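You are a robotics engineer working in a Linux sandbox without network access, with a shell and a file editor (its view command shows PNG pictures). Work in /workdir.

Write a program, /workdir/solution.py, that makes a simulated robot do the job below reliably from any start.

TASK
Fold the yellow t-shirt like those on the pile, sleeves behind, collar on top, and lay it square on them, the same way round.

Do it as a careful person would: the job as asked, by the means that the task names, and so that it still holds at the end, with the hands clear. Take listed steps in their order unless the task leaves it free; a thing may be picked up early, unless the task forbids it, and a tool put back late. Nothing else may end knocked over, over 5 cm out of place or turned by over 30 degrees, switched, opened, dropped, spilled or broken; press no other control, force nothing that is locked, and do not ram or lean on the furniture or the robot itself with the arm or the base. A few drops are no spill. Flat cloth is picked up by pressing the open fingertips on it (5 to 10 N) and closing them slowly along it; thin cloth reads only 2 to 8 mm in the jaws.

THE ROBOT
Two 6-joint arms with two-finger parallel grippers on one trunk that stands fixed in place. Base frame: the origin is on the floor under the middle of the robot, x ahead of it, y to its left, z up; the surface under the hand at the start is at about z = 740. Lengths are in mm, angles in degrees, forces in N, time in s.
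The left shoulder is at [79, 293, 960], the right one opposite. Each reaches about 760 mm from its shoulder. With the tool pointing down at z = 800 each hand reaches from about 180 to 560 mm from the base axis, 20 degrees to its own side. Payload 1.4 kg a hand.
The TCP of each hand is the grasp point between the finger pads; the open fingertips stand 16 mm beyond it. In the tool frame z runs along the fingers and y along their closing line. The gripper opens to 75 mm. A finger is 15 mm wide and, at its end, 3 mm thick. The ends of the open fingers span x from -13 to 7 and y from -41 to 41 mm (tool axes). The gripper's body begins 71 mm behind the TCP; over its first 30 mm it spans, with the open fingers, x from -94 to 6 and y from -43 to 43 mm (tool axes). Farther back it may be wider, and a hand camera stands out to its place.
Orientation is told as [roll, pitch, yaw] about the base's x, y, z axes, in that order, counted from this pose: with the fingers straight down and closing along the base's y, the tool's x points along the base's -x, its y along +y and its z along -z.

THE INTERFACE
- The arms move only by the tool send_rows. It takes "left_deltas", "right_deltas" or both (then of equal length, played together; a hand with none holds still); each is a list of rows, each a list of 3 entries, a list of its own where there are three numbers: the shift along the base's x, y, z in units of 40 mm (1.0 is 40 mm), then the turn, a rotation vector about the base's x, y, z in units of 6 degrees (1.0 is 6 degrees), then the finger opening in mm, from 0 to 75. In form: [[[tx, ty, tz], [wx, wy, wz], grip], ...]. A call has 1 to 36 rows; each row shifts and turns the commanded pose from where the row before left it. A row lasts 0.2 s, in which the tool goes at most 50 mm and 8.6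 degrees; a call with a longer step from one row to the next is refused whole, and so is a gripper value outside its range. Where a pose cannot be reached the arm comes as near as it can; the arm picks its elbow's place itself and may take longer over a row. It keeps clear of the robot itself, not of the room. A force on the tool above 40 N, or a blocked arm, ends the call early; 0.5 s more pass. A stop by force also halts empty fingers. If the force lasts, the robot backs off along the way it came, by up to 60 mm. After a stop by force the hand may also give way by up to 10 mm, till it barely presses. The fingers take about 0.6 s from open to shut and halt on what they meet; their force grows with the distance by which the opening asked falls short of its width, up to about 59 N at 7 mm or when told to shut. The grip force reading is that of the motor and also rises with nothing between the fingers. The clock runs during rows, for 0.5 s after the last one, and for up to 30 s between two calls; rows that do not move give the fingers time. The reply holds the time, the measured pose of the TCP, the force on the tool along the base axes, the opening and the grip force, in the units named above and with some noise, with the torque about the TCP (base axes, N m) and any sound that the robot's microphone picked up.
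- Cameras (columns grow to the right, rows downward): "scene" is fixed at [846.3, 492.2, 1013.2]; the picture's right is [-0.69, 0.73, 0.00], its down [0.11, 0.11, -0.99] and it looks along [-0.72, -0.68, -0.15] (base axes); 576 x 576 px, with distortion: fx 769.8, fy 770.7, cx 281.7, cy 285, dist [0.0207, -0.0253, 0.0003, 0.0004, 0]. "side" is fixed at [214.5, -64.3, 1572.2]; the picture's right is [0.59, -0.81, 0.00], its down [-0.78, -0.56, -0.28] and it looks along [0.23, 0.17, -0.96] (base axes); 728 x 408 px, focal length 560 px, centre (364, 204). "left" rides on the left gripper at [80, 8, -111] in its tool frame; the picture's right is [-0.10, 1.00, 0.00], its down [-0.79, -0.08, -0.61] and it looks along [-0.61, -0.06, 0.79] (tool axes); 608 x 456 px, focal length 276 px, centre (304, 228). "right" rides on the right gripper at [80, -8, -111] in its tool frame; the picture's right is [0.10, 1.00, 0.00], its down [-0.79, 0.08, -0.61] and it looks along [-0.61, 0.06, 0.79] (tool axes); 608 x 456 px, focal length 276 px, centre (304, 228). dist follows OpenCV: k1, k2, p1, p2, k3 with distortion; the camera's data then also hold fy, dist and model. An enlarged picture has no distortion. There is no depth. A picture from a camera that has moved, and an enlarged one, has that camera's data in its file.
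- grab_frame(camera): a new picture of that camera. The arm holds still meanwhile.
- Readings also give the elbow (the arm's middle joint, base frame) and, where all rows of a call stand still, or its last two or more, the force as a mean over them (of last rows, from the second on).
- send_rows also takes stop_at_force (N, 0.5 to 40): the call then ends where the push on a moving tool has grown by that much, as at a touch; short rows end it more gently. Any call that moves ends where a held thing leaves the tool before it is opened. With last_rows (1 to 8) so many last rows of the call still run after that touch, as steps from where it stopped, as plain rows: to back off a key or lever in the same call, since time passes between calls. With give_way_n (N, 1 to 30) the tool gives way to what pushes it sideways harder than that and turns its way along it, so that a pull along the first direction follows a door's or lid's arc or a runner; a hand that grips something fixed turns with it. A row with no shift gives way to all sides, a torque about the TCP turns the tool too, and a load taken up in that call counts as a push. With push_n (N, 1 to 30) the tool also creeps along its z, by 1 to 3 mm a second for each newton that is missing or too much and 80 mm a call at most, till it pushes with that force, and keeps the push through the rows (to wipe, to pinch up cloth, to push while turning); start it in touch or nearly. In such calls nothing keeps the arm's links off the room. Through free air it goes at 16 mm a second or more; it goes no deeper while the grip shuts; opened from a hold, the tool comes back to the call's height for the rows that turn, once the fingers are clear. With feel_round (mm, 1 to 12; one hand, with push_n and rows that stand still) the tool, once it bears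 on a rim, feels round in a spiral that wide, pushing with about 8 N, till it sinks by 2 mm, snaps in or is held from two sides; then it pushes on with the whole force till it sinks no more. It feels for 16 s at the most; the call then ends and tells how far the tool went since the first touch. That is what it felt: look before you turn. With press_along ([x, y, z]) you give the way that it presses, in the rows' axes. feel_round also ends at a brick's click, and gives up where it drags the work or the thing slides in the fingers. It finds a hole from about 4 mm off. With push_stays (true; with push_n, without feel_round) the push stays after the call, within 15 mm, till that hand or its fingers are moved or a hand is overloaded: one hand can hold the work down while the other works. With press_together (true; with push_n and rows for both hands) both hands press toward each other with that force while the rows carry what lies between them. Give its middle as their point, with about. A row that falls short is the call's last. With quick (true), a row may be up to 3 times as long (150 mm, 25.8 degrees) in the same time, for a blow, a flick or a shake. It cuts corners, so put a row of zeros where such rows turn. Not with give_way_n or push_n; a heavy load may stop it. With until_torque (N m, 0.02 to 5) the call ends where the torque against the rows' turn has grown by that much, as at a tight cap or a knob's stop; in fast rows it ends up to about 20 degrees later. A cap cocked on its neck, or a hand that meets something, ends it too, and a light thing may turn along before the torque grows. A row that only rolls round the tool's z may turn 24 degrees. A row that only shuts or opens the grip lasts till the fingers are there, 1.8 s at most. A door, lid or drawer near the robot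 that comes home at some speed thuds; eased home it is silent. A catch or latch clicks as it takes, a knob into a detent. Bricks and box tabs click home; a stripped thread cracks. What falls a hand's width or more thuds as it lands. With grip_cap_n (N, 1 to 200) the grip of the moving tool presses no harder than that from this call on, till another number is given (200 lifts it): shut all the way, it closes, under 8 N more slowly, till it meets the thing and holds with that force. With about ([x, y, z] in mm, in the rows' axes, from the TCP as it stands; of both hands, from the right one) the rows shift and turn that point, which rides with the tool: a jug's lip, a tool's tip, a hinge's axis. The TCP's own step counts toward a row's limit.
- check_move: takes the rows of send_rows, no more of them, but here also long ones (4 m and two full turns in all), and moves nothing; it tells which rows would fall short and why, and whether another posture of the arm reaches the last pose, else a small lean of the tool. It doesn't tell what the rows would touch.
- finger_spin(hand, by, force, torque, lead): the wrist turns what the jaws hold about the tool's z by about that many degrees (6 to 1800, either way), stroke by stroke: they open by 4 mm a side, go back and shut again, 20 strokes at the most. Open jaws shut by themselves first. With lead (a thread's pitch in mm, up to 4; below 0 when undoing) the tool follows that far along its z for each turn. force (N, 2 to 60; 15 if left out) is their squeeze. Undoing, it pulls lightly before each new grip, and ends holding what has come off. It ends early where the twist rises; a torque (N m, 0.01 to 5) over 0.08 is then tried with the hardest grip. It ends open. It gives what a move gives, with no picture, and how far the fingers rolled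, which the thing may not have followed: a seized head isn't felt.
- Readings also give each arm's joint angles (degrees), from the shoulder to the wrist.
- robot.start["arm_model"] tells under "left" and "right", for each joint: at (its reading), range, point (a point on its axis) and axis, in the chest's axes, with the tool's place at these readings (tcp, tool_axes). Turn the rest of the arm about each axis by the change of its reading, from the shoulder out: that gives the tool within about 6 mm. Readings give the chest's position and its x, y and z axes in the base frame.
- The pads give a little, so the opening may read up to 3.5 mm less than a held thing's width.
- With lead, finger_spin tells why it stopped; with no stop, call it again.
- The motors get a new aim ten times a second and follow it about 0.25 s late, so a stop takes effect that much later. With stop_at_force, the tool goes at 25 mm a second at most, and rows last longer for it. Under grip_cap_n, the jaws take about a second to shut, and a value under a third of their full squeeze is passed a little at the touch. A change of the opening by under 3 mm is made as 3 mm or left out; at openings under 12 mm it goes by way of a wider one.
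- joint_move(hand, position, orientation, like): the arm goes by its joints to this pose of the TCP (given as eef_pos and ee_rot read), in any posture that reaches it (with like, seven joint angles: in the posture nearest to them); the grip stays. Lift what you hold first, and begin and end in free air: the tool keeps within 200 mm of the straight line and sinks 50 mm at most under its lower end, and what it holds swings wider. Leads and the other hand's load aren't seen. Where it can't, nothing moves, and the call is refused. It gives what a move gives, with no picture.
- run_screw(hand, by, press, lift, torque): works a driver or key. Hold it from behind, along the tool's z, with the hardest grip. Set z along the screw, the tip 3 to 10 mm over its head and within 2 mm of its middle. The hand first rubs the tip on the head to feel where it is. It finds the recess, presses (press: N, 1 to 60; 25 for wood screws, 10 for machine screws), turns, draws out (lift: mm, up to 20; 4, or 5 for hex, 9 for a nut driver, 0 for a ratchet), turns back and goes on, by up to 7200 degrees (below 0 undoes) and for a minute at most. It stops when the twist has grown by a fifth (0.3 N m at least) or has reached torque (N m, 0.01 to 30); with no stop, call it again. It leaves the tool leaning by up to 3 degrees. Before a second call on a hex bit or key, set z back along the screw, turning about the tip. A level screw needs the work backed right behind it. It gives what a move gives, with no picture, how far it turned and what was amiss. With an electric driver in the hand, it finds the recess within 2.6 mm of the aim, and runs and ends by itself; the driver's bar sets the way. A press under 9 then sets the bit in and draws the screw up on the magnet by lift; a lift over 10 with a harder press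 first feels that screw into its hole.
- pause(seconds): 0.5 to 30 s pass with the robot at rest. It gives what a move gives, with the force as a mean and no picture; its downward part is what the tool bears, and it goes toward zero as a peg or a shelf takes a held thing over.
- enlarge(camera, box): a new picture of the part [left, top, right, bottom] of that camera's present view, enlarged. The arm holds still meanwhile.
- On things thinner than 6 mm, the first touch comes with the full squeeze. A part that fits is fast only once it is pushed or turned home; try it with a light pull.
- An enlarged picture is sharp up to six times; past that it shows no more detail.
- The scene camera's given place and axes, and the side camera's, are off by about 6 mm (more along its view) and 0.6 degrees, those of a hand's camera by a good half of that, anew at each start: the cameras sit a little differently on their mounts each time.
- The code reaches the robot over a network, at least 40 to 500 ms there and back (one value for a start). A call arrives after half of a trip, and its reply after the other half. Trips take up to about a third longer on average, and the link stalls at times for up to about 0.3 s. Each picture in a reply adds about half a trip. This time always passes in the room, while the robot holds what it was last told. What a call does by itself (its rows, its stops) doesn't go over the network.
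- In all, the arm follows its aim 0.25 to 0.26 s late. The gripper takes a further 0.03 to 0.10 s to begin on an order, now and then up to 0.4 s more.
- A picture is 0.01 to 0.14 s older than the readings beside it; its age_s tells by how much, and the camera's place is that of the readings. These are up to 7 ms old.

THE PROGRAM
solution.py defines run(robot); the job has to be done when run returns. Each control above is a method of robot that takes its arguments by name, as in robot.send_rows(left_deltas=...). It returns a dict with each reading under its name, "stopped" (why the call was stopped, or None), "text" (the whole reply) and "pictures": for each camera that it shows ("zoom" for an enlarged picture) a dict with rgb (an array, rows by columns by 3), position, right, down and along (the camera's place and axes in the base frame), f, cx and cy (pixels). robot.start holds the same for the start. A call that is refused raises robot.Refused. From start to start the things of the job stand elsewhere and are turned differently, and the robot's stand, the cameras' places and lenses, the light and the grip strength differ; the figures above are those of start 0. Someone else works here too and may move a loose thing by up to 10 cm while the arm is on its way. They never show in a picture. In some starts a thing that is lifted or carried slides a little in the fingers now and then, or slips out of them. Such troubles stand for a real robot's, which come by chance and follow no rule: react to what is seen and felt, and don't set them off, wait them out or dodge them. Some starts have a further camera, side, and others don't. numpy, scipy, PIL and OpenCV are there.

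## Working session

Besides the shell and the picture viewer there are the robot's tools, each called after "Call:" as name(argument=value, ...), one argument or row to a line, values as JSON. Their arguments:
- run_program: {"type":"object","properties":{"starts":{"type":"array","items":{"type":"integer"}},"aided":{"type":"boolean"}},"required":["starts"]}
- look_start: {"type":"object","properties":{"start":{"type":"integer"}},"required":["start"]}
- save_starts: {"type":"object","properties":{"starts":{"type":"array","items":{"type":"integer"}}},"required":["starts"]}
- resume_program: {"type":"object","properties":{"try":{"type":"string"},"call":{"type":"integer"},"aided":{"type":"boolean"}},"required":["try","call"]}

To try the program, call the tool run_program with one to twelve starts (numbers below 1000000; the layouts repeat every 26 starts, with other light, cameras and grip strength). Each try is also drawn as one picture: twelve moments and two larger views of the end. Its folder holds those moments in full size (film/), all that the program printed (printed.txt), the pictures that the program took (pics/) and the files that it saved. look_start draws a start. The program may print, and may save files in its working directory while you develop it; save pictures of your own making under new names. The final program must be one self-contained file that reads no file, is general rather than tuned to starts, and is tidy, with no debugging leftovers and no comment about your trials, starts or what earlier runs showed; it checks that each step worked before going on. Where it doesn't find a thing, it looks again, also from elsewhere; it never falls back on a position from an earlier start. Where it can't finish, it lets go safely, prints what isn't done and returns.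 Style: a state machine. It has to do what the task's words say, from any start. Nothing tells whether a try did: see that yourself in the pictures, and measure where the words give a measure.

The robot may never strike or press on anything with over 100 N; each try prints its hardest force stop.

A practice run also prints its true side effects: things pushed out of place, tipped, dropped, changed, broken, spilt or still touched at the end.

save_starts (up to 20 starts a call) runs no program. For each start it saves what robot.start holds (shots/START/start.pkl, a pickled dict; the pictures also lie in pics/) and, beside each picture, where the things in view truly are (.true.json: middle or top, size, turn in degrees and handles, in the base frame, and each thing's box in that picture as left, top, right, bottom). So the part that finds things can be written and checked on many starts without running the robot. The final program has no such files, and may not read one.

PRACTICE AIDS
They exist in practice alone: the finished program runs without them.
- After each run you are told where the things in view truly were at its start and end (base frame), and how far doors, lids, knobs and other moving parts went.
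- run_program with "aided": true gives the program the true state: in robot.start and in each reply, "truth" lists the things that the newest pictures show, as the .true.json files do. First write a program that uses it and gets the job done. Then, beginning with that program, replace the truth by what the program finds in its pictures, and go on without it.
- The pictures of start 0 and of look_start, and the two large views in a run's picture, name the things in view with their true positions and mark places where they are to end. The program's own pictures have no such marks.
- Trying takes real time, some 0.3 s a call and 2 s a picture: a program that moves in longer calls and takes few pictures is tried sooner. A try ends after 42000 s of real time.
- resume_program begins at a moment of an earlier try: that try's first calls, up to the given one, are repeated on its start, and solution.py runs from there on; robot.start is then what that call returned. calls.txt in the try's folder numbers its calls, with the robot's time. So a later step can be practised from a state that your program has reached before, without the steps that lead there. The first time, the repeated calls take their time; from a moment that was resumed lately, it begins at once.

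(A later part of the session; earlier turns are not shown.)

```bash
cd /workdir; cat src/c_skills.py; cat dev/dbg.py; cat dev/x_slide.py
```

```text
# ---------------------------------------------------------------- skills

def shoot(rig, arm):
    return View(rig, arm, rig.robot.grab_frame(camera=arm.name)["pictures"][arm.name])


def mirrored(rig, tip, yaw=0.0, pitch=0.0, middle=0.0):
    """A pose for the left hand and its mirror image for the right, fingers shut."""
    return {arm: Pose((tip[0], middle + arm.side * tip[1], tip[2]), attitude(0, pitch, arm.side * yaw), 0)
            for arm in rig.arms}


def vantage(arm, target, yaw, distance):
    """A pose whose camera has the target in the part of its picture that the fingers leave free."""
    across = heading(bearing(target - arm.points[0]) + 90)
    for lean in sorted(range(-20, 55, 5), key=abs):
        axes = turn(across, -lean) @ attitude(0, 0, yaw)
        camera = target - distance * (turn(axes[:, 1], -20) @ axes[:, 2])
        pose = Pose(camera + axes @ (-83, 0, 127), axes, 0)
        if arm.solve(pose, arm.zero, margin=6) is not None:
            return pose
    raise Trouble(f"the {arm.name} camera cannot be brought over {np.round(target)}")


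def look(rig, *stations):
    views = []
    for station in stations:
        rig.travel(station)
        views += [shoot(rig, arm) for arm in station]
    return views


def touch(rig, poses, force):
    """Set the fingertips down on the poses from above and press with the force."""
    rig.go({arm: pose.but(22 * UP) for arm, pose in poses.items()})
    rig.settle(poses)
    rig.follow({arm: [pose.but(height * UP) for height in (18, 13, 9, 5, 2)]
                + [pose.but(press=share * force) for share in (0.2, 0.5, 0.8, 1)] for arm, pose in poses.items()})
    for _ in range(4):
        rise = {arm: arm.pose().tip[2] - arm.goal.tip[2] for arm in poses}
        off = [arm for arm in poses if abs(rise[arm]) > 1.5]
        if not off:
            return
        rig.follow({arm: [arm.goal.but(rise[arm] * UP)] for arm in off})


def closing_line(pose, toward):
    """The direction along the jaws' closing line that points most nearly the given way."""
    return pose.axes[:, 1] * np.sign(pose.axes[:, 1] @ toward)


def shut(rig, still):
    """Shut the jaws slowly; of each hand, the finger that lies in the given direction keeps its place."""
    steps = np.arange(1, 9) / 8
    rig.follow({arm: [arm.goal.but(t * arm.goal.grip / 2 * closing_line(arm.goal, toward), grip=(1 - t) * arm.goal.grip)
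                      for t in steps] for arm, toward in still.items()})


def letting_go(pose, toward, wipe):
    """Open the jaws in a direction, wipe the pinched curl flat that way, and draw the hand back."""
    line = closing_line(pose, toward)
    path = [pose.but(k / 2 * line * (1, 1, 0) + abs(k / 2 * line[2]) * UP, grip=k, press=0) for k in (12, 18, 24)]
    level = line * (1, 1, 0) / np.linalg.norm(line[:2])
    path += [path[-1].but(t * wipe * level) for t in (0.2, 0.4, 0.6, 0.8, 1.0)]
    return path + [path[-1].but(k * (0.6 * UP - 0.5 * pose.axes[:, 2])) for k in (10, 28, 50)]


# ---- development harness
import os, pickle, time
START = int(os.path.basename(os.getcwd()).split('start')[1].split('_')[0]) if 'start' in os.path.basename(os.getcwd()) else 0
OUT = open('out.txt', 'w', buffering=1)
np.set_printoptions(linewidth=200, formatter={'float': lambda v: '%.1f' % v})
def say(*a): print(*a, file=OUT)
def truth_frame(t):
    c = np.array(t['own_corners']); h = (c[0] + c[1]) / 2
    return Frame(h[0], h[1], bearing(np.array(t['neck']) - h))
class Spy:
    def __init__(s, robot): s.r = robot; s.start = robot.start; s.n = 0; s.truth = robot.start.get('truth'); s.clock = 0; s.log = []
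    def __getattr__(s, name):
        f = getattr(s.r, name)
        if name == 'Refused': return f
        def call(**k):
            r = f(**k); s.n += 1
            if r.get('truth'): s.truth = r['truth']
            if name in ('send_rows', 'joint_move', 'pause'):
                s.clock = r['clock']
                say('  #%d %s t=%.1f' % (s.n, name[:5], r['clock']), *['%s %s %s g%.1f F%s' % (h[0], np.array(r[h + '_eef_pos']), np.array(r[h + '_ee_rot']), r[h + '_finger_gap'], np.array(r[h + '_ft_force'])) for h in ('left', 'right') if h + '_deltas' in k or k.get('hand') == h], r['stopped'] or '', [r[x] for x in r if 'reach' in x] or '')
            s.log.append((name, k, r))
            return r
        return call
def mosaic(views, name, z=CLOTH, marks=(), box=(120, 760, -700, 340), cell=1.25):
    r, c = np.indices((int((box[1] - box[0]) / cell), int((box[3] - box[2]) / cell)))
    P = np.stack([box[1] - r * cell, box[3] - c * cell, np.full(r.shape, z)], -1)
    im = np.zeros(r.shape + (3,)); tot = np.zeros(r.shape)
    for v in views:
        px, o = v.project(P), P - v.place
        w = (sample(v.clear, px) > .99) * (o @ v.axes[:, 2] > 30) * (o[..., 2] ** 2 / (o ** 2).sum(-1)) ** 12
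        im += w[..., None] * sample(v.rgb, px); tot += w
    im = np.ascontiguousarray((im / np.maximum(tot, 1e-30)[..., None]).astype(np.uint8)[..., ::-1])
    for m in marks:
        p = np.array(m)[:, :2]; cv2.polylines(im, [np.c_[(box[3] - p[:, 1]) / cell, (box[1] - p[:, 0]) / cell].astype(np.int32)], True, (255, 0, 0), 1)
    cv2.imwrite(name, im)
    return im
def snap(rig, cam, name):
    try: p = rig.robot.grab_frame(camera=cam)['pictures'][cam]['rgb']
    except Exception as e: say('no', cam); return
    cv2.imwrite(name + '.jpg', p[..., ::-1])
def shirt_truth(rig):
    return [t for t in rig.robot.truth if 'own_corners' in t][0]
def tell(rig, label):
    t = shirt_truth(rig); say('TRUTH', label, np.array(t['own_corners']).round().tolist(), t['neck'], t['top_z'], t.get('lies_open'))

def survey(rig):
    V = look(rig, mirrored(rig, (330, 165, 975)), mirrored(rig, (400, 210, 955), -75), mirrored(rig, (500, 170, 915), -30, -10),
             mirrored(rig, (330, 150, 885), 30), mirrored(rig, (270, 150, 865)))
    f, s = match_pattern(Plan(V))
    f, shape, sh = fit_shirt(V, f, PATTERN, True)
    t = truth_frame(shirt_truth(rig))
    say('survey', s, sh, f.origin - t.origin, f.angle - t.angle, rig.left.errors, rig.right.errors)
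    for a in rig.arms: a.goal = a.pose().but(grip=0)
    return f, shape, V

HOLDS = {'hemL': (45, 125), 'hemR': (45, -125), 'shL': (365, 135), 'shR': (365, -135)}
def hold_costs(f, g):
    u, v = np.meshgrid(np.arange(10, 440, 20.), np.arange(-250, 251, 20.))
    pts = np.array([p for p in zip(u.ravel(), v.ravel()) if cv2.pointPolygonTest(outline(PATTERN).astype(np.float32), p, False) > 0])
    d = f.local(g.point(*pts.T)) - pts; d /= np.linalg.norm(d, axis=1)[:, None] + 1e-6
    c = pts.mean(0); r = pts - c
    w = np.r_[d.mean(0), (r[:, 0] * d[:, 1] - r[:, 1] * d[:, 0]).mean()]
    out = []
    for l, rr in (('hemL', 'hemR'), ('shL', 'shR'), ('shL', 'hemR'), ('hemL', 'shR'), ('shL', 'hemL'), ('hemR', 'shR')):
        a, b = np.array(HOLDS[l]) - c, np.array(HOLDS[rr]) - c
        x = np.linalg.lstsq(np.array([[1, 0, 1, 0], [0, 1, 0, 1], [-a[1], a[0], -b[1], b[0]]]), w, rcond=None)[0]
        e = (a - b) / np.linalg.norm(a - b)
        cost = min(sum(1.3 * np.linalg.norm(F) - F @ p / np.linalg.norm(p) for F, p in ((x[:2] + t * e, a), (x[2:] - t * e, b))) for t in np.linspace(-.5, 1, 16))
        out.append((round(float(cost), 2), l, rr))
    return sorted(out)

def slide(rig, f, g, force, pick=0):
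    costs = hold_costs(f, g); say(costs)
    n = int(max(np.linalg.norm(f.point(*p) - g.point(*p)) for p in HOLDS.values()) / 12) + 2
    frames = [Frame(*(f.origin + t * (g.origin - f.origin))[:2], f.angle + t * (g.angle - f.angle)) for t in np.r_[0, ease(n)]]
    for _, l, r in costs[pick:]:
      for hem_yaw, hem_lean in ((80, 30), (80, 40), (0, -8), (45, 0)):
        try:
            paths = {}
            for a, name, oth in ((rig.left, l, r), (rig.right, r, l)):
                p = np.array(HOLDS[name], float); e = p - HOLDS[oth]; e /= np.linalg.norm(e)
                tips = [h.point(*(p + 3 * e * min(1, k / 3)), CLOTH) for k, h in enumerate(frames)]
                if name[0] == 'h':
                    axes = [attitude(0, -hem_lean, -a.side * hem_yaw)] * len(tips)
                else:
                    axes = a.leans([t + 60 * UP for t in tips], bearing(tips[-1] - a.points[0]))
                paths[a] = [Pose(t, x, 0, force) for t, x in zip(tips, axes)]
            if not rig.allows({a: [p[0].but(60 * UP)] + [x.but(-5 * UP) for x in p] + [p[-1].but(50 * UP)] for a, p in paths.items()}): continue
        except Trouble as e:
            continue
        say('slide with', l, r, hem_yaw, hem_lean)
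        rig.travel({a: p[0].but(60 * UP, press=0) for a, p in paths.items()})
        touch(rig, {a: p[0].but(press=0) for a, p in paths.items()}, force)
        rig.follow({a: [x.but((a.goal.tip[2] - CLOTH) * UP) for x in p[1:]] for a, p in paths.items()})
        rig.follow({a: [a.goal.but(k * UP, press=0) for k in (0, 8, 25, 50)] for a in rig.arms})
        return
    raise Trouble('no slide')
```

```bash
cd /workdir; cat dev/x_parts.py; cat dev/x_resume.py
```

```text
def strip_stations(rig, y, xs=(410, 480)):
    return [mirrored(rig, (x, 110, 935), -90, -18, y) for x in xs]

def picture(name, V, frame, span, z0, marks=()):
    R = Relief(V, frame, span, np.arange(z0 - 6, z0 + 70, 2.))
    H = cv2.applyColorMap(np.clip((R.height - z0) * 5, 0, 255).astype(np.uint8), cv2.COLORMAP_JET); H[~R.cloth] //= 4
    k = 2; big = lambda a: cv2.resize(a, None, fx=k, fy=k)
    pts = np.stack([big(np.float32(R.points[..., i])) for i in range(3)], -1); im = 0; tot = 0
    for v in V:
        px, o = v.project(pts), pts - v.place
        w = (sample(v.clear, px) > .99) * (o[..., 2] ** 2 / (o ** 2).sum(-1)) ** 14
        im = im + w[..., None] * sample(v.rgb, px); tot = tot + w
    im = np.ascontiguousarray((im / np.maximum(tot, 1e-30)[..., None]).astype(np.uint8)[..., ::-1]); H = big(H)
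    for m in marks:
        p = (frame.local(m) - (R.us[0], R.vs[0]))[:, ::-1] / R.CELL * k
        for a in (im, H): cv2.polylines(a, [p.astype(np.int32)], True, (255, 255, 255), 1)
    cv2.imwrite(name + '.jpg', np.concatenate([im[::-1, ::-1], H[::-1, ::-1]], 1))
    h = R.height[R.cloth] - z0
    if len(h): say('RELIEF', name, np.percentile(h, [50, 80, 95, 99]))
    return R

def keep(name, V):
    pickle.dump([(v.arm.name, v.q, v.arm.errors, v.rgb, v.focal, v.centre, v.mount_place, v.mount_axes, v.clear.astype(np.uint8)) for v in V], open('v_%s.pkl' % name, 'wb'))

def overview(rig, name, f, L=450, xs=(410, 480)):
    V = look(rig, *strip_stations(rig, f.point(L / 2, 0)[1], xs))
    picture(name, V, f, ((-25, L + 20), (-135, 135)), 740, [f.point(np.array([0, 0, L, L]), np.array([-94, 94, 94, -94]))]); tell(rig, name); keep(name, V)
    return V

def edge_pose(arm, outer, inward, width, tilt, least):
    d = heading(inward); yaw = wrap(2 * (inward - 90)) / 2; tip = outer + d * width / 2
    axes = arm.leans([tip - 8 * UP, tip + 30 * UP] * 2, yaw, least)[1]
    return Pose(tip, turn(np.cross(UP, d), -tilt) @ axes, width), yaw, np.degrees(np.arcsin(axes[:, 2] @ heading(yaw)))

def side_fold(rig, f, shape, s, Fs, P, tag):
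    sl, hm = (rig.left, rig.right) if s > 0 else (rig.right, rig.left)
    spec = {hm: P['hem'], sl: P['sl']}; inner, z0, start = {}, {}, {}
    for a, (outer, ang, g, yend) in spec.items():
        least = -6 if a is hm else 0
        for ang in (ang, ang + 8, ang + 16, ang + 26, ang + 36):
            pose, yaw, lean = edge_pose(a, f.point(outer[0], s * outer[1], CLOTH), f.angle + s * ang, g, 0, least)
            if a is sl or (pose.tip + pose.axes @ (83, 0, -127))[0] > 204: break
        say('ang', ang)
        hover = Pose(pose.tip + 55 * UP, a.leans([pose.tip + 55 * UP], yaw)[0], 0)
        if a is hm:
            rig.travel({hm: hover, sl: Pose((400, s * 330, 900), attitude(), 0)})
        else:
            aside = rig.line({hm: (hm.goal, hm.goal.but(3 * UP, press=0, axes=turn(f.u, s * 25) @ hm.goal.axes))})
            rig.follow({**aside, **rig.sweep({sl: hover})})
        lf, _, sh = fit_shirt([shoot(rig, a)], f, shape, False)
        d = lf.point(outer[0], s * outer[1]) - f.point(outer[0], s * outer[1]); say('hover', a.name, round(sh, 2), d)
        if sh < 0.08: lf = f
        for attempt in range(3):
            o = np.array(outer) + 9 * attempt * heading(ang)[:2]; inner[a] = o + heading(ang)[:2] * g
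            pose, yaw, lean = edge_pose(a, lf.point(o[0], s * o[1], CLOTH), f.angle + s * ang, g, P['tilt'] * (attempt == 0), least)
            touch(rig, {a: pose}, P['N']); shut(rig, {a: heading(f.angle + s * ang)})
            say('PINCH', tag, a is hm and 'hem' or 'sleeve', attempt, a.gap)
            if a.gap > 0.6: break
            rig.follow({a: [a.goal.but(k * UP, grip=g, press=0) for k in (3, 6, 15, 22)]})
        z0[a] = a.goal.tip[2]; start[a] = (ang + 90, lean)
    paths = {}; n = 16; T = ease(n); w = np.pi * T
    for a, (u, v) in inner.items():
        F = Fs[a is sl]; d = v - F; yaws = f.angle + s * (start[a][0] + T * (spec[a][3] - start[a][0])); zend = P['zend'] + (6 if a is sl and tag == 'd' else 0)
        tips = [f.point(u, s * (F + d * np.cos(x) + P['slack'] * t - (P['lead'] * d + P['l0']) * np.sin(x)), z0[a] + (P['h'] * d + P['h0']) * np.sin(x) + zend * t) for t, x in zip(T, w)]
        if a is hm: axes = [turn(f.u, s * (25 + t * (P['roll'] - 25))) @ attitude(0, -start[a][1] * (1 - t), y) for t, y in zip(T, yaws)]
        else: axes = a.leans(tips, yaws, start[a][1])
        paths[a] = [Pose(t, x, 0) for t, x in zip(tips, axes)]
    say('fold allowed', rig.allows(paths))
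    rig.follow(paths); say('GAPS', hm.gap, sl.gap)
    rig.carry({a: letting_go(a.goal, -s * f.v, P['hwipe'] if a is hm else P['swipe']) for a in paths})

def pat(rig, arm, points, force, grip=0):
    for p in points:
        yaw = bearing(p - arm.points[0]); pose = Pose(p, arm.leans([p + 30 * UP], yaw)[0], grip)
        if np.linalg.norm(arm.goal.tip - p) > 120: rig.travel({arm: pose.but(45 * UP), rig.other(arm): rig.rest(rig.other(arm))})
        rig.follow(rig.route({arm: pose.but(35 * UP)}, {arm: pose.but(press=force)}, {arm: pose.but(0.01, press=force)}, {arm: pose.but(0.02, press=force)}, {arm: pose.but(38 * UP)}, speed=16))

def half_fold(rig, f, width, P):
    g = P['hg']; v = width / 2 - P['hin']; lean = 27; roll = P['hroll']
    def axes(a, roll): return turn(f.v, -roll) @ attitude(0, -lean, f.angle - a.side * 90)
    for roll in range(roll, -1, -5):
        c = turn(f.v, -roll) @ f.u
        poses = {a: Pose(f.point(-6, a.side * v, TABLE + 2) + c * g / 2, axes(a, roll + 2), g) for a in rig.arms}
        if rig.allows({a: [p.but(50 * UP), p.but(-4 * UP, press=6), p.but(-c * g / 2 - 4 * UP, press=6)] for a, p in poses.items()}): break
    say('half roll', roll)
    rig.travel({a: p.but(50 * UP) for a, p in poses.items()})
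    if roll > 10:
        touch(rig, poses, 3); rig.go({a: a.goal.but(f.u * 18) for a in poses}, speed=6); shut(rig, {a: -f.u for a in poses})
    else:
        touch(rig, poses, 7); shut(rig, {a: f.u for a in poses})
    say('PINCH half', rig.left.gap, rig.right.gap); z0 = np.mean([a.goal.tip[2] for a in poses])
    def station(u, z, roll, dv=0):
        return {a: Pose(f.point(u, a.side * (v + 2) + dv, z), axes(a, roll), 0) for a in rig.arms}
    H = P['H']; u0 = 250 - f.origin[0]
    rig.go(station(15, 800, roll / 2), station(u0, 743 + H, 0), speed=22)
    h0 = H - 45; u1 = u0 + 100
    rig.go(station(u1, 743 + h0, -10), speed=22)
    V = [shoot(rig, a) for a in rig.arms]; keep('f2', V); tell(rig, 'lifted'); snap(rig, 'scene', 'f2')
    neck = f.local(np.array(shirt_truth(rig)['neck']))
    if type(rig.robot.r).__name__ == 'Dry': neck = np.array([258, 0])
    end = neck[0] + P['over'] - (0 if roll <= 10 else -10); path = {a: [] for a in rig.arms}; ze = z0 + P['hz']
    for t in ease(12):
        u = u1 + (end - u1) * np.sin(t * np.pi / 2) ** 1.15; z = ze + (743 + h0 - ze) * max(0, np.cos(t * np.pi / 2)) ** 1.15
        for a, p in station(u, z, -10 + t * 10, neck[1] * t).items(): path[a].append(p)
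    path = {a: a.within_reach(x) for a, x in path.items()}; say('half allowed', rig.allows(path))
    rig.follow(path); snap(rig, 'right', 'f3'); say('GAPS', rig.left.gap, rig.right.gap)
    rig.carry({a: letting_go(a.goal, f.u, P['fwipe']) for a in rig.arms})
    return Frame(*f.point(neck[0] + 16 - 229, neck[1])[:2], f.angle)

def pile_views(rig, c, z, h):
    R = rig.right; c = np.r_[c[:2], z]; b = bearing(c - R.points[0]); S = []
    for side, k in ((1, -1), (1, 1), (-1, 1), (-1, -1)):
        S.append({R: vantage(R, c + 35 * k * heading(b), b - side * 80, 330)})
    S[0][rig.left] = rig.rest(rig.left)
    return look(rig, *S)

def transfer(rig, p, q, P):
    R = rig.right; g = P['sg']; h = q.angle
    for lean in range(P['slean'], 0, -5):
        axes = turn(UP, p.angle) @ attitude(-lean, 0, 90); c = np.cos(np.radians(lean)) * p.u + np.sin(np.radians(lean)) * UP
        pose = Pose(p.point(-12, 0, TABLE + 3 * np.sin(np.radians(lean))) + c * g / 2, axes, g)
        if rig.allows({R: [pose.but(60 * UP), pose.but(-5 * UP, press=4), pose.but(-c * g / 2 - 5 * UP, press=4)]}): break
    say('scoop lean', lean)
    rig.travel({R: pose.but(50 * UP), rig.left: Pose((330, 260, 900), attitude(0, 0, -60), 0)})
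    touch(rig, {R: pose}, 3)
    rig.go({R: R.goal.but(p.u * (12 + P['under']))}, speed=6)
    snap(rig, 'right', 'h0')
    shut(rig, {R: -p.u}); say('PINCH scoop', R.gap)
    snap(rig, 'right', 'h1')
    top = p.point(90, -40, 985)
    def pose_at(tip, h, lean, spin):
        return Pose(tip, turn(UP, h) @ turn((0, 1, 0), -lean) @ attitude(0, 0, spin), 0)
    rig.carry(rig.route({R: pose_at(p.point(35, 0, 840), p.angle, lean * .7, 90)}, {R: pose_at(top, p.angle, 15, 90)}, speed=22))
    snap(rig, 'scene', 'h2s')
    far = q.point(229 + P['beyond'], 0, P['zfar']); need = 10
    while R.solve(pose_at(far, h, need, -90), R.zero, 6) is None and need < 75: need += 5
    high = np.r_[far[:2], 1035]; need2 = need
    while R.solve(pose_at(high, h, need2, -90), R.zero, 6) is None and need2 < 80: need2 += 5
    say('need lean', need, need2)
    path = []
    for t in ease(30):
        b = np.clip(t * 1.4 - .4, 0, 1); tip = top + b * (high - top); tip[2] = top[2] + (high[2] - top[2]) * min(1, t * 2.2)
        l = 15 + b * (need2 - 15)
        path.append(pose_at(tip, p.angle + t * (h - p.angle), l, 90 - 180 * t))
    rig.carry({R: path}); snap(rig, 'right', 'h3')
    rig.go({R: pose_at(far, h, need, -90)}, speed=15)
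    end = q.point(P['endu'], 0, 802 + 10)
    for llean in range(P['llean'], -20, -5):
        path = []
        for t in ease(16):
            tip = far + t * (end - far); tip[2] = end[2] + (far[2] - end[2]) * (1 - t) ** P['pow']
            path.append(pose_at(tip, h, need + t * (llean - need), -90))
        if rig.allows({R: path + [path[-1].but(-45 * path[-1].axes[:, 2] + 14 * UP)]}): break
    say('lay lean', llean)
    rig.follow({R: path}); snap(rig, 'right', 'h4'); say('GAPS', R.gap)
    c = closing_line(R.goal, q.u + UP); back = -q.u * .8 + .25 * UP
    rig.follow({R: [R.goal.but(c * k / 2, grip=k) for k in (14, 22, 30)] + [R.goal.but(c * 15 + back * k, grip=30) for k in (8, 18, 30, 42)]})
    rig.go({R: R.goal.but(60 * UP)})


def resumed(robot, run, views):
    spy = Spy(robot); n = int(run.split('start')[1])
    if 'arm_model' not in robot.start:
        st = pickle.load(open('/workdir/shots/%d/start.pkl' % (n % 26), 'rb')); spy.start = {**st, **robot.start}; say('model from shots')
    rig = Rig(spy)
    for name, q, err, *_ in pickle.load(open('/workdir/runs/%s/v_%s.pkl' % (run, views), 'rb')): getattr(rig, name).errors = err
    if type(robot).__name__ != 'Dry':
        for a in rig.arms: rig.resume(a)
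    return rig

def see(rig, name, c, angle=0):
    V = look(rig, *[mirrored(rig, (x, 125, 935), -90, -18, np.clip(c[1], -60, 60)) for x in (c[0] - 35, c[0] + 35)])
    f = Frame(c[0], c[1], 0); picture(name, V, f, ((-150, 150), (-150, 150)), 740); tell(rig, name); keep(name, V)
    cv2.imwrite(name + '_raw.jpg', np.concatenate([V[0].rgb[:230, 130:480][::-1, ::-1, ::-1], V[1].rgb[:230, 130:480][::-1, ::-1, ::-1]], 0))
    if type(rig.robot.r).__name__ == 'Dry': return np.r_[c[:2], 740], 0, 216, 198
    pa = Patch(V, f, (0, 0), 752, ((-200, 200), (-200, 200))); iu, iv = np.nonzero(pa.mask)
    (cu, cv_), (a, b), ang = cv2.minAreaRect(np.c_[pa.us[iu], pa.vs[iv]].astype(np.float32))
    while wrap(ang - angle) > 45: ang -= 90; a, b = b, a
    while wrap(ang - angle) < -45: ang += 90; a, b = b, a
    c = f.point(cu, cv_); say('SEE', name, c, round(ang, 1), round(a), round(b), 'fill', round(pa.mask.sum() * 4 / a / b, 2))
    return c, ang, a, b

def twirl(rig, arm, c, to, angle, force, z=748, grip=75):
    b = bearing((c + to) / 2 - arm.points[0]); n = int(max(abs(angle) / 6, np.linalg.norm(to - c) / 12)) + 2
    path = [Pose(np.r_[(c + t * (to - c))[:2], z], attitude(0, 0, b + (t - .5) * angle), grip, force) for t in np.r_[0, ease(n)]]
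    path = arm.within_reach(path)
    rig.travel({arm: arm.within_reach([path[0].but(70 * UP, press=0)])[0], rig.other(arm): rig.rest(rig.other(arm))})
    rig.go({arm: path[0].but(45 * UP, press=0)})
    touch(rig, {arm: path[0].but(press=0)}, force); dz = arm.goal.tip[2] - z; say('touch z', arm.goal.tip[2])
    rig.follow({arm: [p.but(dz * UP) for p in path[1:]]})
    rig.carry({arm: [arm.goal.but(k * UP, press=0) for k in (0, 8, 25, 50)]})

def scoop_pose(rig, arm, edge, inward, g, lean, pitch=0):
    d = heading(inward); b = bearing(edge - arm.points[0]); yaw = b + wrap(2 * (inward - 90 - b)) / 2
    for lean in range(lean, -1, -5):
      for pitch in range(pitch, 45, 10):
        axes = turn(np.cross(UP, d), -lean) @ attitude(0, -pitch, yaw); c = turn(np.cross(UP, d), -lean) @ d
        pose = Pose(edge - 12 * d + 2 * UP + c * g / 2, axes, g)
        if all(arm.solve(p, arm.zero) is not None for p in (pose.but(50 * UP), pose.but(35 * d))) and rig.allows({arm: [pose.but(60 * UP), pose.but(-5 * UP, press=4), pose.but(35 * d - 5 * UP, press=4)]}):
            say('scoop', arm.name, lean, pitch); return pose, lean, pitch, yaw
      pitch = 0
    raise Trouble('no scoop')

def scoop(rig, poses, d, under, clear=2.5):
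    rig.go({a: p.but(22 * UP) for a, p in poses.items()}); rig.settle(poses)
    rig.follow({a: [p.but(h * UP) for h in (18, 13, 9, 5, 2, -1, -4, -6)] for a, p in poses.items()})
    say('touch dz', [round(a.pose().tip[2] - p.tip[2], 1) for a, p in poses.items()])
    rig.follow({a: [a.goal.but((a.pose().tip[2] + clear - a.goal.tip[2]) * UP)] * 2 for a in poses})
    say('raised dz', [round(a.pose().tip[2] - p.tip[2], 1) for a, p in poses.items()])
    rig.go({a: a.goal.but(d * (12 + under)) for a in poses}, speed=6)
    say('slid dz', [round(a.pose().tip[2] - p.tip[2], 1) for a, p in poses.items()])
    rig.follow({a: [a.goal.but(grip=(1 - t) * a.goal.grip, press=0) for t in np.arange(1, 7) / 6] for a in poses}); say('PINCH scoop', [a.gap for a in poses])

def unhand(rig, arms, d, wipe=0):
    """d: horizontal direction away from the cloth"""
    paths = {}
    for a in arms:
        c = closing_line(a.goal, -d + UP)
        p = [a.goal.but(c * k / 2 * (0, 0, 1), grip=k) for k in (14, 22, 30)]
        p += [p[-1].but((d + .15 * UP) * k) for k in (8, 18, 30, 45)]
        paths[a] = p + [p[-1].but(k * UP) for k in (15, 40)]
    rig.carry(paths)

def drag_up(rig, c, ang, W, q, P):
    R = rig.right; p = Frame(c[0], c[1], ang); edge = p.point(0, -W / 2)
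    rig.travel({rig.left: rig.rest(rig.left), R: rig.rest(R)})
    pose, lean, pitch, yaw = scoop_pose(rig, R, edge, ang + 90, 55, P['lean'])
    rig.travel({R: pose.but(70 * UP)}); scoop(rig, {R: pose}, p.v, P['under']); snap(rig, 'right', 'k0')
    def at(tip, h, lean): return Pose(tip, turn(heading(h), lean) @ attitude(0, -pitch, h), 0)
    depth = -p.local(R.goal.tip)[1]; say('grip at', depth)
    start = R.goal.tip.copy(); high = P['high']
    over = q.point(108, 94, high); lift = start + 0.45 * (over - start); lift[2] = high - 15
    rig.carry(rig.route({R: at(lift, (ang + q.angle) / 2, lean)}, {R: at(over, q.angle, lean)}, speed=18)); snap(rig, 'scene', 'k1'); snap(rig, 'right', 'k1r')
    rig.carry(rig.route({R: at(q.point(108, 10, high - P['drop']), q.angle, lean)}, speed=14)); snap(rig, 'scene', 'k2'); snap(rig, 'right', 'k2r')
    rig.carry(rig.route({R: at(q.point(108, -depth, 818), q.angle, lean)}, speed=14)); snap(rig, 'right', 'k3r')
    unhand(rig, [R], -q.v)

def see_pile(rig, name, q):
    V = pile_views(rig, q.point(114, 0), 825, q.angle); keep(name, V)
    picture(name, V, q, ((-35, 265), (-150, 150)), 802, [q.point(np.array([0, 0, 229, 229]), np.array([-94, 94, 94, -94]))]); tell(rig, name)
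    cv2.imwrite(name + '_raw.jpg', np.concatenate([V[0].rgb[:230, 130:480][::-1, ::-1, ::-1], V[2].rgb[:230, 130:480][::-1, ::-1, ::-1]], 0))

def pitch_flip(rig, c, ang, L, W, P):
    f = Frame(*(c - L / 2 * heading(ang))[:2], ang); v = 62; g = 45
    def axes(a, roll): return turn(f.v, -roll) @ attitude(0, -27, f.angle - a.side * 90)
    for roll in range(35, -1, -5):
        cl = turn(f.v, -roll) @ f.u
        poses = {a: Pose(f.point(-12, a.side * v, TABLE + 5) + cl * g / 2, axes(a, roll), g) for a in rig.arms}
        if rig.allows({a: [p.but(50 * UP), p.but(-4 * UP, press=4), p.but(30 * f.u - 4 * UP, press=4)] for a, p in poses.items()}): break
    say('flip roll', roll)
    rig.travel({a: p.but(55 * UP) for a, p in poses.items()}); scoop(rig, poses, f.u, 15)
    def station(u, z, roll): return {a: Pose(f.point(u, a.side * v, z), axes(a, roll), 0) for a in rig.arms}
    rig.carry(rig.route(station(25, 830, roll / 2), station(0, 975, 0), speed=22)); snap(rig, 'scene', 'p1')
    rig.carry(rig.route(station(70, 935, -10), station(205, 760, -25), speed=20)); snap(rig, 'right', 'p2')
    unhand(rig, rig.arms, f.u)

def roll_flip(rig, c, ang, W, P):
    A = rig.left; p = Frame(c[0], c[1], ang); edge = p.point(0, W / 2)
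    rig.travel({rig.left: rig.rest(rig.left), rig.right: rig.rest(rig.right)})
    pose, lean, pitch, yaw = scoop_pose(rig, A, edge, ang - 90, 55, P['lean'])
    rig.travel({A: pose.but(70 * UP)}); scoop(rig, {A: pose}, -p.v, P['under'])
    def at(v, z, lean): return {A: Pose(p.point(0, v, z), turn(p.u, -lean) @ attitude(0, -pitch, yaw), 0)}
    H = 743 + P['H']; v0 = p.local(A.goal.tip)[1]
    rig.carry(rig.route(at(v0 + 15, 743 + P['H'] * .6, lean / 2), at(v0 + 30, H, 0), speed=18)); snap(rig, 'scene', 'r1')
    rig.carry(rig.route(at(v0 - 70, H - 15, -15), speed=18)); snap(rig, 'scene', 'r2')
    rig.carry(rig.route(at(v0 - 170, 758, -30), speed=18)); snap(rig, 'scene', 'r3')
    unhand(rig, [A], -p.v)
    return p.point(0, v0 - 170 + v0)

Q625 = Frame(*(np.array([297, -368, 0]) - 114.5 * heading(-9))[:2], -9)
def guarded(f):
    def run(robot):
        try: f(robot)
        except Exception as e:
            import traceback; say(traceback.format_exc()); print('TROUBLE', str(e)[:150])
    return run

def collar_fold(rig, f, W, P):
    g = P['g']; up = P['up']; poses, yaws, leans = {}, {}, {}
    for a in rig.arms:
        inward = f.angle - a.side * P['ang']
        poses[a], yaws[a], leans[a] = edge_pose(a, f.point(up, a.side * (W / 2 + 5), CLOTH), inward, g, 2.5, 0)
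    say('leans', leans.values())
    rig.travel({a: a.within_reach([p.but(50 * UP)])[0] for a, p in poses.items()})
    touch(rig, poses, 6); shut(rig, {a: -a.side * f.v for a in poses}); say('PINCH collar', rig.left.gap, rig.right.gap)
    snap(rig, 'right', 'c0')
    T = ease(20); paths = {}
    for a in poses:
        u0, v0 = f.local(a.goal.tip); z0 = a.goal.tip[2]; r = (u0 - P['end']) / 2; paths[a] = []
        for t in T:
            x = np.pi * t; tip = f.point(u0 - r + r * np.cos(x), v0 + a.side * P['spread'] * np.sin(min(x * 2, np.pi / 2)), z0 + P['h'] * np.sin(x) ** P['pw'] + P['zend'] * t)
            paths[a].append(Pose(tip, attitude(0, -(leans[a] + t * (P['lend'] - leans[a])), yaws[a] + t * (f.angle - a.side * P['yend'] - yaws[a])), 0))
        paths[a] = a.within_reach(paths[a])
    say('allowed', rig.allows(paths))
    rig.follow({a: p[:10] for a, p in paths.items()}); snap(rig, 'scene', 'c1')
    rig.follow({a: p[10:] for a, p in paths.items()}); snap(rig, 'scene', 'c2'); say('GAPS', rig.left.gap, rig.right.gap)
    rig.carry({a: [a.goal.but(grip=k) for k in (12, 20, 26)] + [a.goal.but(-k * f.u + k * .1 * UP, grip=26) for k in np.linspace(.2, 1, 5) * P['wipe']] + [a.goal.but(-P['wipe'] * f.u + k * UP, grip=26) for k in (15, 35, 60)] for a in poses})
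    return f.point(105, 0)

def spin2(rig, c, to, start, angle, holds, force=4):
    """two shut hands press at holds (local to c/start) and turn about c"""
    n = int(abs(angle) / 5) + 2; paths = {}
    for a, h in holds.items():
        tips = [Frame(*(c + t * (to - c))[:2], start + t * angle).point(*(np.array(h) * (1 + .02 * min(1, 6 * t))), 746) for t in np.r_[0, ease(n)]]
        paths[a] = a.within_reach([Pose(p, attitude(0, -25, -a.side * 75), 0, force) for p in tips])
    say('spin allowed', rig.allows({a: [p[0].but(60 * UP)] + p for a, p in paths.items()}))
    rig.travel({a: a.within_reach([p[0].but(60 * UP, press=0)])[0] for a, p in paths.items()})
    touch(rig, {a: p[0].but(press=0) for a, p in paths.items()}, force)
    rig.follow({a: [x.but((a.goal.tip[2] - 746) * UP) for x in p[1:]] for a, p in paths.items()})
    rig.carry({a: [a.goal.but(k * UP, press=0) for k in (0, 8, 25, 50)] for a in rig.arms})

def collar_over(rig, f, L, P):
    """f: frame at the collar tips, u toward the hem"""
    g = P['hg']; v = P['v']; lean = 27; roll = P['hroll']
    def axes(a, roll): return turn(f.v, -roll) @ attitude(0, -lean, f.angle - a.side * 90)
    c = turn(f.v, -roll) @ f.u
    poses = {a: Pose(f.point(P['edge'] - 6, a.side * v, TABLE + 2) + c * g / 2, axes(a, roll + 2), g) for a in rig.arms}
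    rig.travel({a: p.but(50 * UP) for a, p in poses.items()})
    if roll > 10: scoop(rig, poses, f.u, 12, 1.0)
    else: touch(rig, poses, 7); shut(rig, {a: f.u for a in poses})
    say('PINCH half', rig.left.gap, rig.right.gap); z0 = np.mean([a.goal.tip[2] for a in poses]); snap(rig, 'right', 'c0')
    def station(u, z, roll, dv=0): return {a: Pose(f.point(u, a.side * (v + 2) + dv, z), axes(a, roll), 0) for a in rig.arms}
    H = P['H']; u0 = P['x0'] - f.origin[0]
    rig.go(station(25, 800, roll / 2), station(u0, 743 + H, 0), speed=22)
    h0 = H - 45; u1 = u0 + 100
    rig.go(station(u1, 743 + h0, -10), speed=22)
    V = [shoot(rig, a) for a in rig.arms]; keep('f2', V); tell(rig, 'lifted'); snap(rig, 'scene', 'c1')
    hem = f.local(np.array(shirt_truth(rig)['own_corners'])[:2].mean(0))
    if type(rig.robot.r).__name__ == 'Dry': hem = np.array([258, 0])
    end = hem[0] + P['over']; path = {a: [] for a in rig.arms}; ze = z0 + P['hz']
    for t in ease(12):
        u = u1 + (end - u1) * np.sin(t * np.pi / 2) ** 1.15; z = ze + (743 + h0 - ze) * max(0, np.cos(t * np.pi / 2)) ** 1.15
        for a, p in station(u, z, -10 + t * (P['rend'] + 10), hem[1] * t).items(): path[a].append(p)
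    path = {a: a.within_reach(x) for a, x in path.items()}; say('half allowed', rig.allows(path))
    rig.follow(path); snap(rig, 'scene', 'c2'); say('GAPS', rig.left.gap, rig.right.gap)
    rig.carry({a: letting_go(a.goal, f.u, P['fwipe']) for a in rig.arms})
    return f.point(hem[0] - 105, hem[1])

def collar_fold2(rig, f, tips, P):
    """tips: u of the collar tips, v of the neck"""
    g = P['g']; poses, yaws, leans = {}, {}, {}
    for a in rig.arms:
        inward = f.angle - a.side * P['ang']; outer = f.point(tips[0] - P['back'], tips[1] + a.side * P['v'], CLOTH) - 5 * heading(inward)
        poses[a], yaws[a], leans[a] = edge_pose(a, outer, inward, g, 2.5, 0)
    say('leans', leans.values(), yaws.values())
    rig.travel({a: a.within_reach([p.but(45 * UP)])[0] for a, p in poses.items()})
    touch(rig, poses, 6); shut(rig, {a: -f.u for a in poses}); say('PINCH collar', rig.left.gap, rig.right.gap)
    snap(rig, 'right', 'c0')
    T = ease(20); paths = {}
    for a in poses:
        u0, v0 = f.local(a.goal.tip); z0 = a.goal.tip[2]; r = (u0 - P['end']) / 2; paths[a] = []
        for t in T:
            x = np.pi * t; tip = f.point(u0 - r + r * np.cos(x), v0 - t * tips[1] + a.side * P['spread'] * np.sin(min(x * 2, np.pi / 2)), z0 + P['h'] * np.sin(x) ** P['pw'] + P['zend'] * t)
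            paths[a].append(Pose(tip, turn(f.v, -P['rend'] * t) @ attitude(0, -(leans[a] + t * (P['lend'] - leans[a])), yaws[a] + t * (f.angle - a.side * P['yend'] - yaws[a])), 0))
        paths[a] = a.within_reach(paths[a])
    say('allowed', rig.allows(paths))
    rig.follow({a: p[:10] for a, p in paths.items()}); snap(rig, 'scene', 'c1')
    rig.follow({a: p[10:] for a, p in paths.items()}); snap(rig, 'scene', 'c2'); snap(rig, 'right', 'c3'); say('GAPS', rig.left.gap, rig.right.gap)
    rig.carry({a: letting_go(a.goal, -f.u, P['wipe']) for a in poses})
    return f.point(105, 0)

def end_flip(rig, c, ang, L, P):
    f = Frame(*(c - L / 2 * heading(ang))[:2], ang); v = P['v']; g = P['g']
    def axes(a, roll): return turn(f.v, -roll) @ attitude(0, -27, f.angle - a.side * 90)
    for roll in range(P['roll'], -1, -5):
        cl = turn(f.v, -roll) @ f.u
        poses = {a: Pose(f.point(-10, a.side * v, TABLE + 3) + cl * g / 2, axes(a, roll), g) for a in rig.arms}
        if rig.allows({a: [p.but(50 * UP), p.but(-4 * UP, press=4), p.but(30 * f.u - 4 * UP, press=4)] for a, p in poses.items()}): break
    say('flip roll', roll)
    rig.travel({a: p.but(55 * UP) for a, p in poses.items()}); scoop(rig, poses, f.u, P['under'], P['clear']); snap(rig, 'right', 'c0')
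    def station(u, z, roll): return {a: Pose(f.point(u, a.side * (v + 2), z), axes(a, roll), 0) for a in rig.arms}
    rig.carry(rig.route(station(40, 830, roll / 2), station(10, 950, 0), speed=20)); snap(rig, 'scene', 'c1')
    rig.carry(rig.route(station(90, 905, -10), station(200, 768, -25), speed=18)); snap(rig, 'scene', 'c2'); snap(rig, 'right', 'c3')
    unhand(rig, rig.arms, f.u)
    return f.point(115, 0)
```

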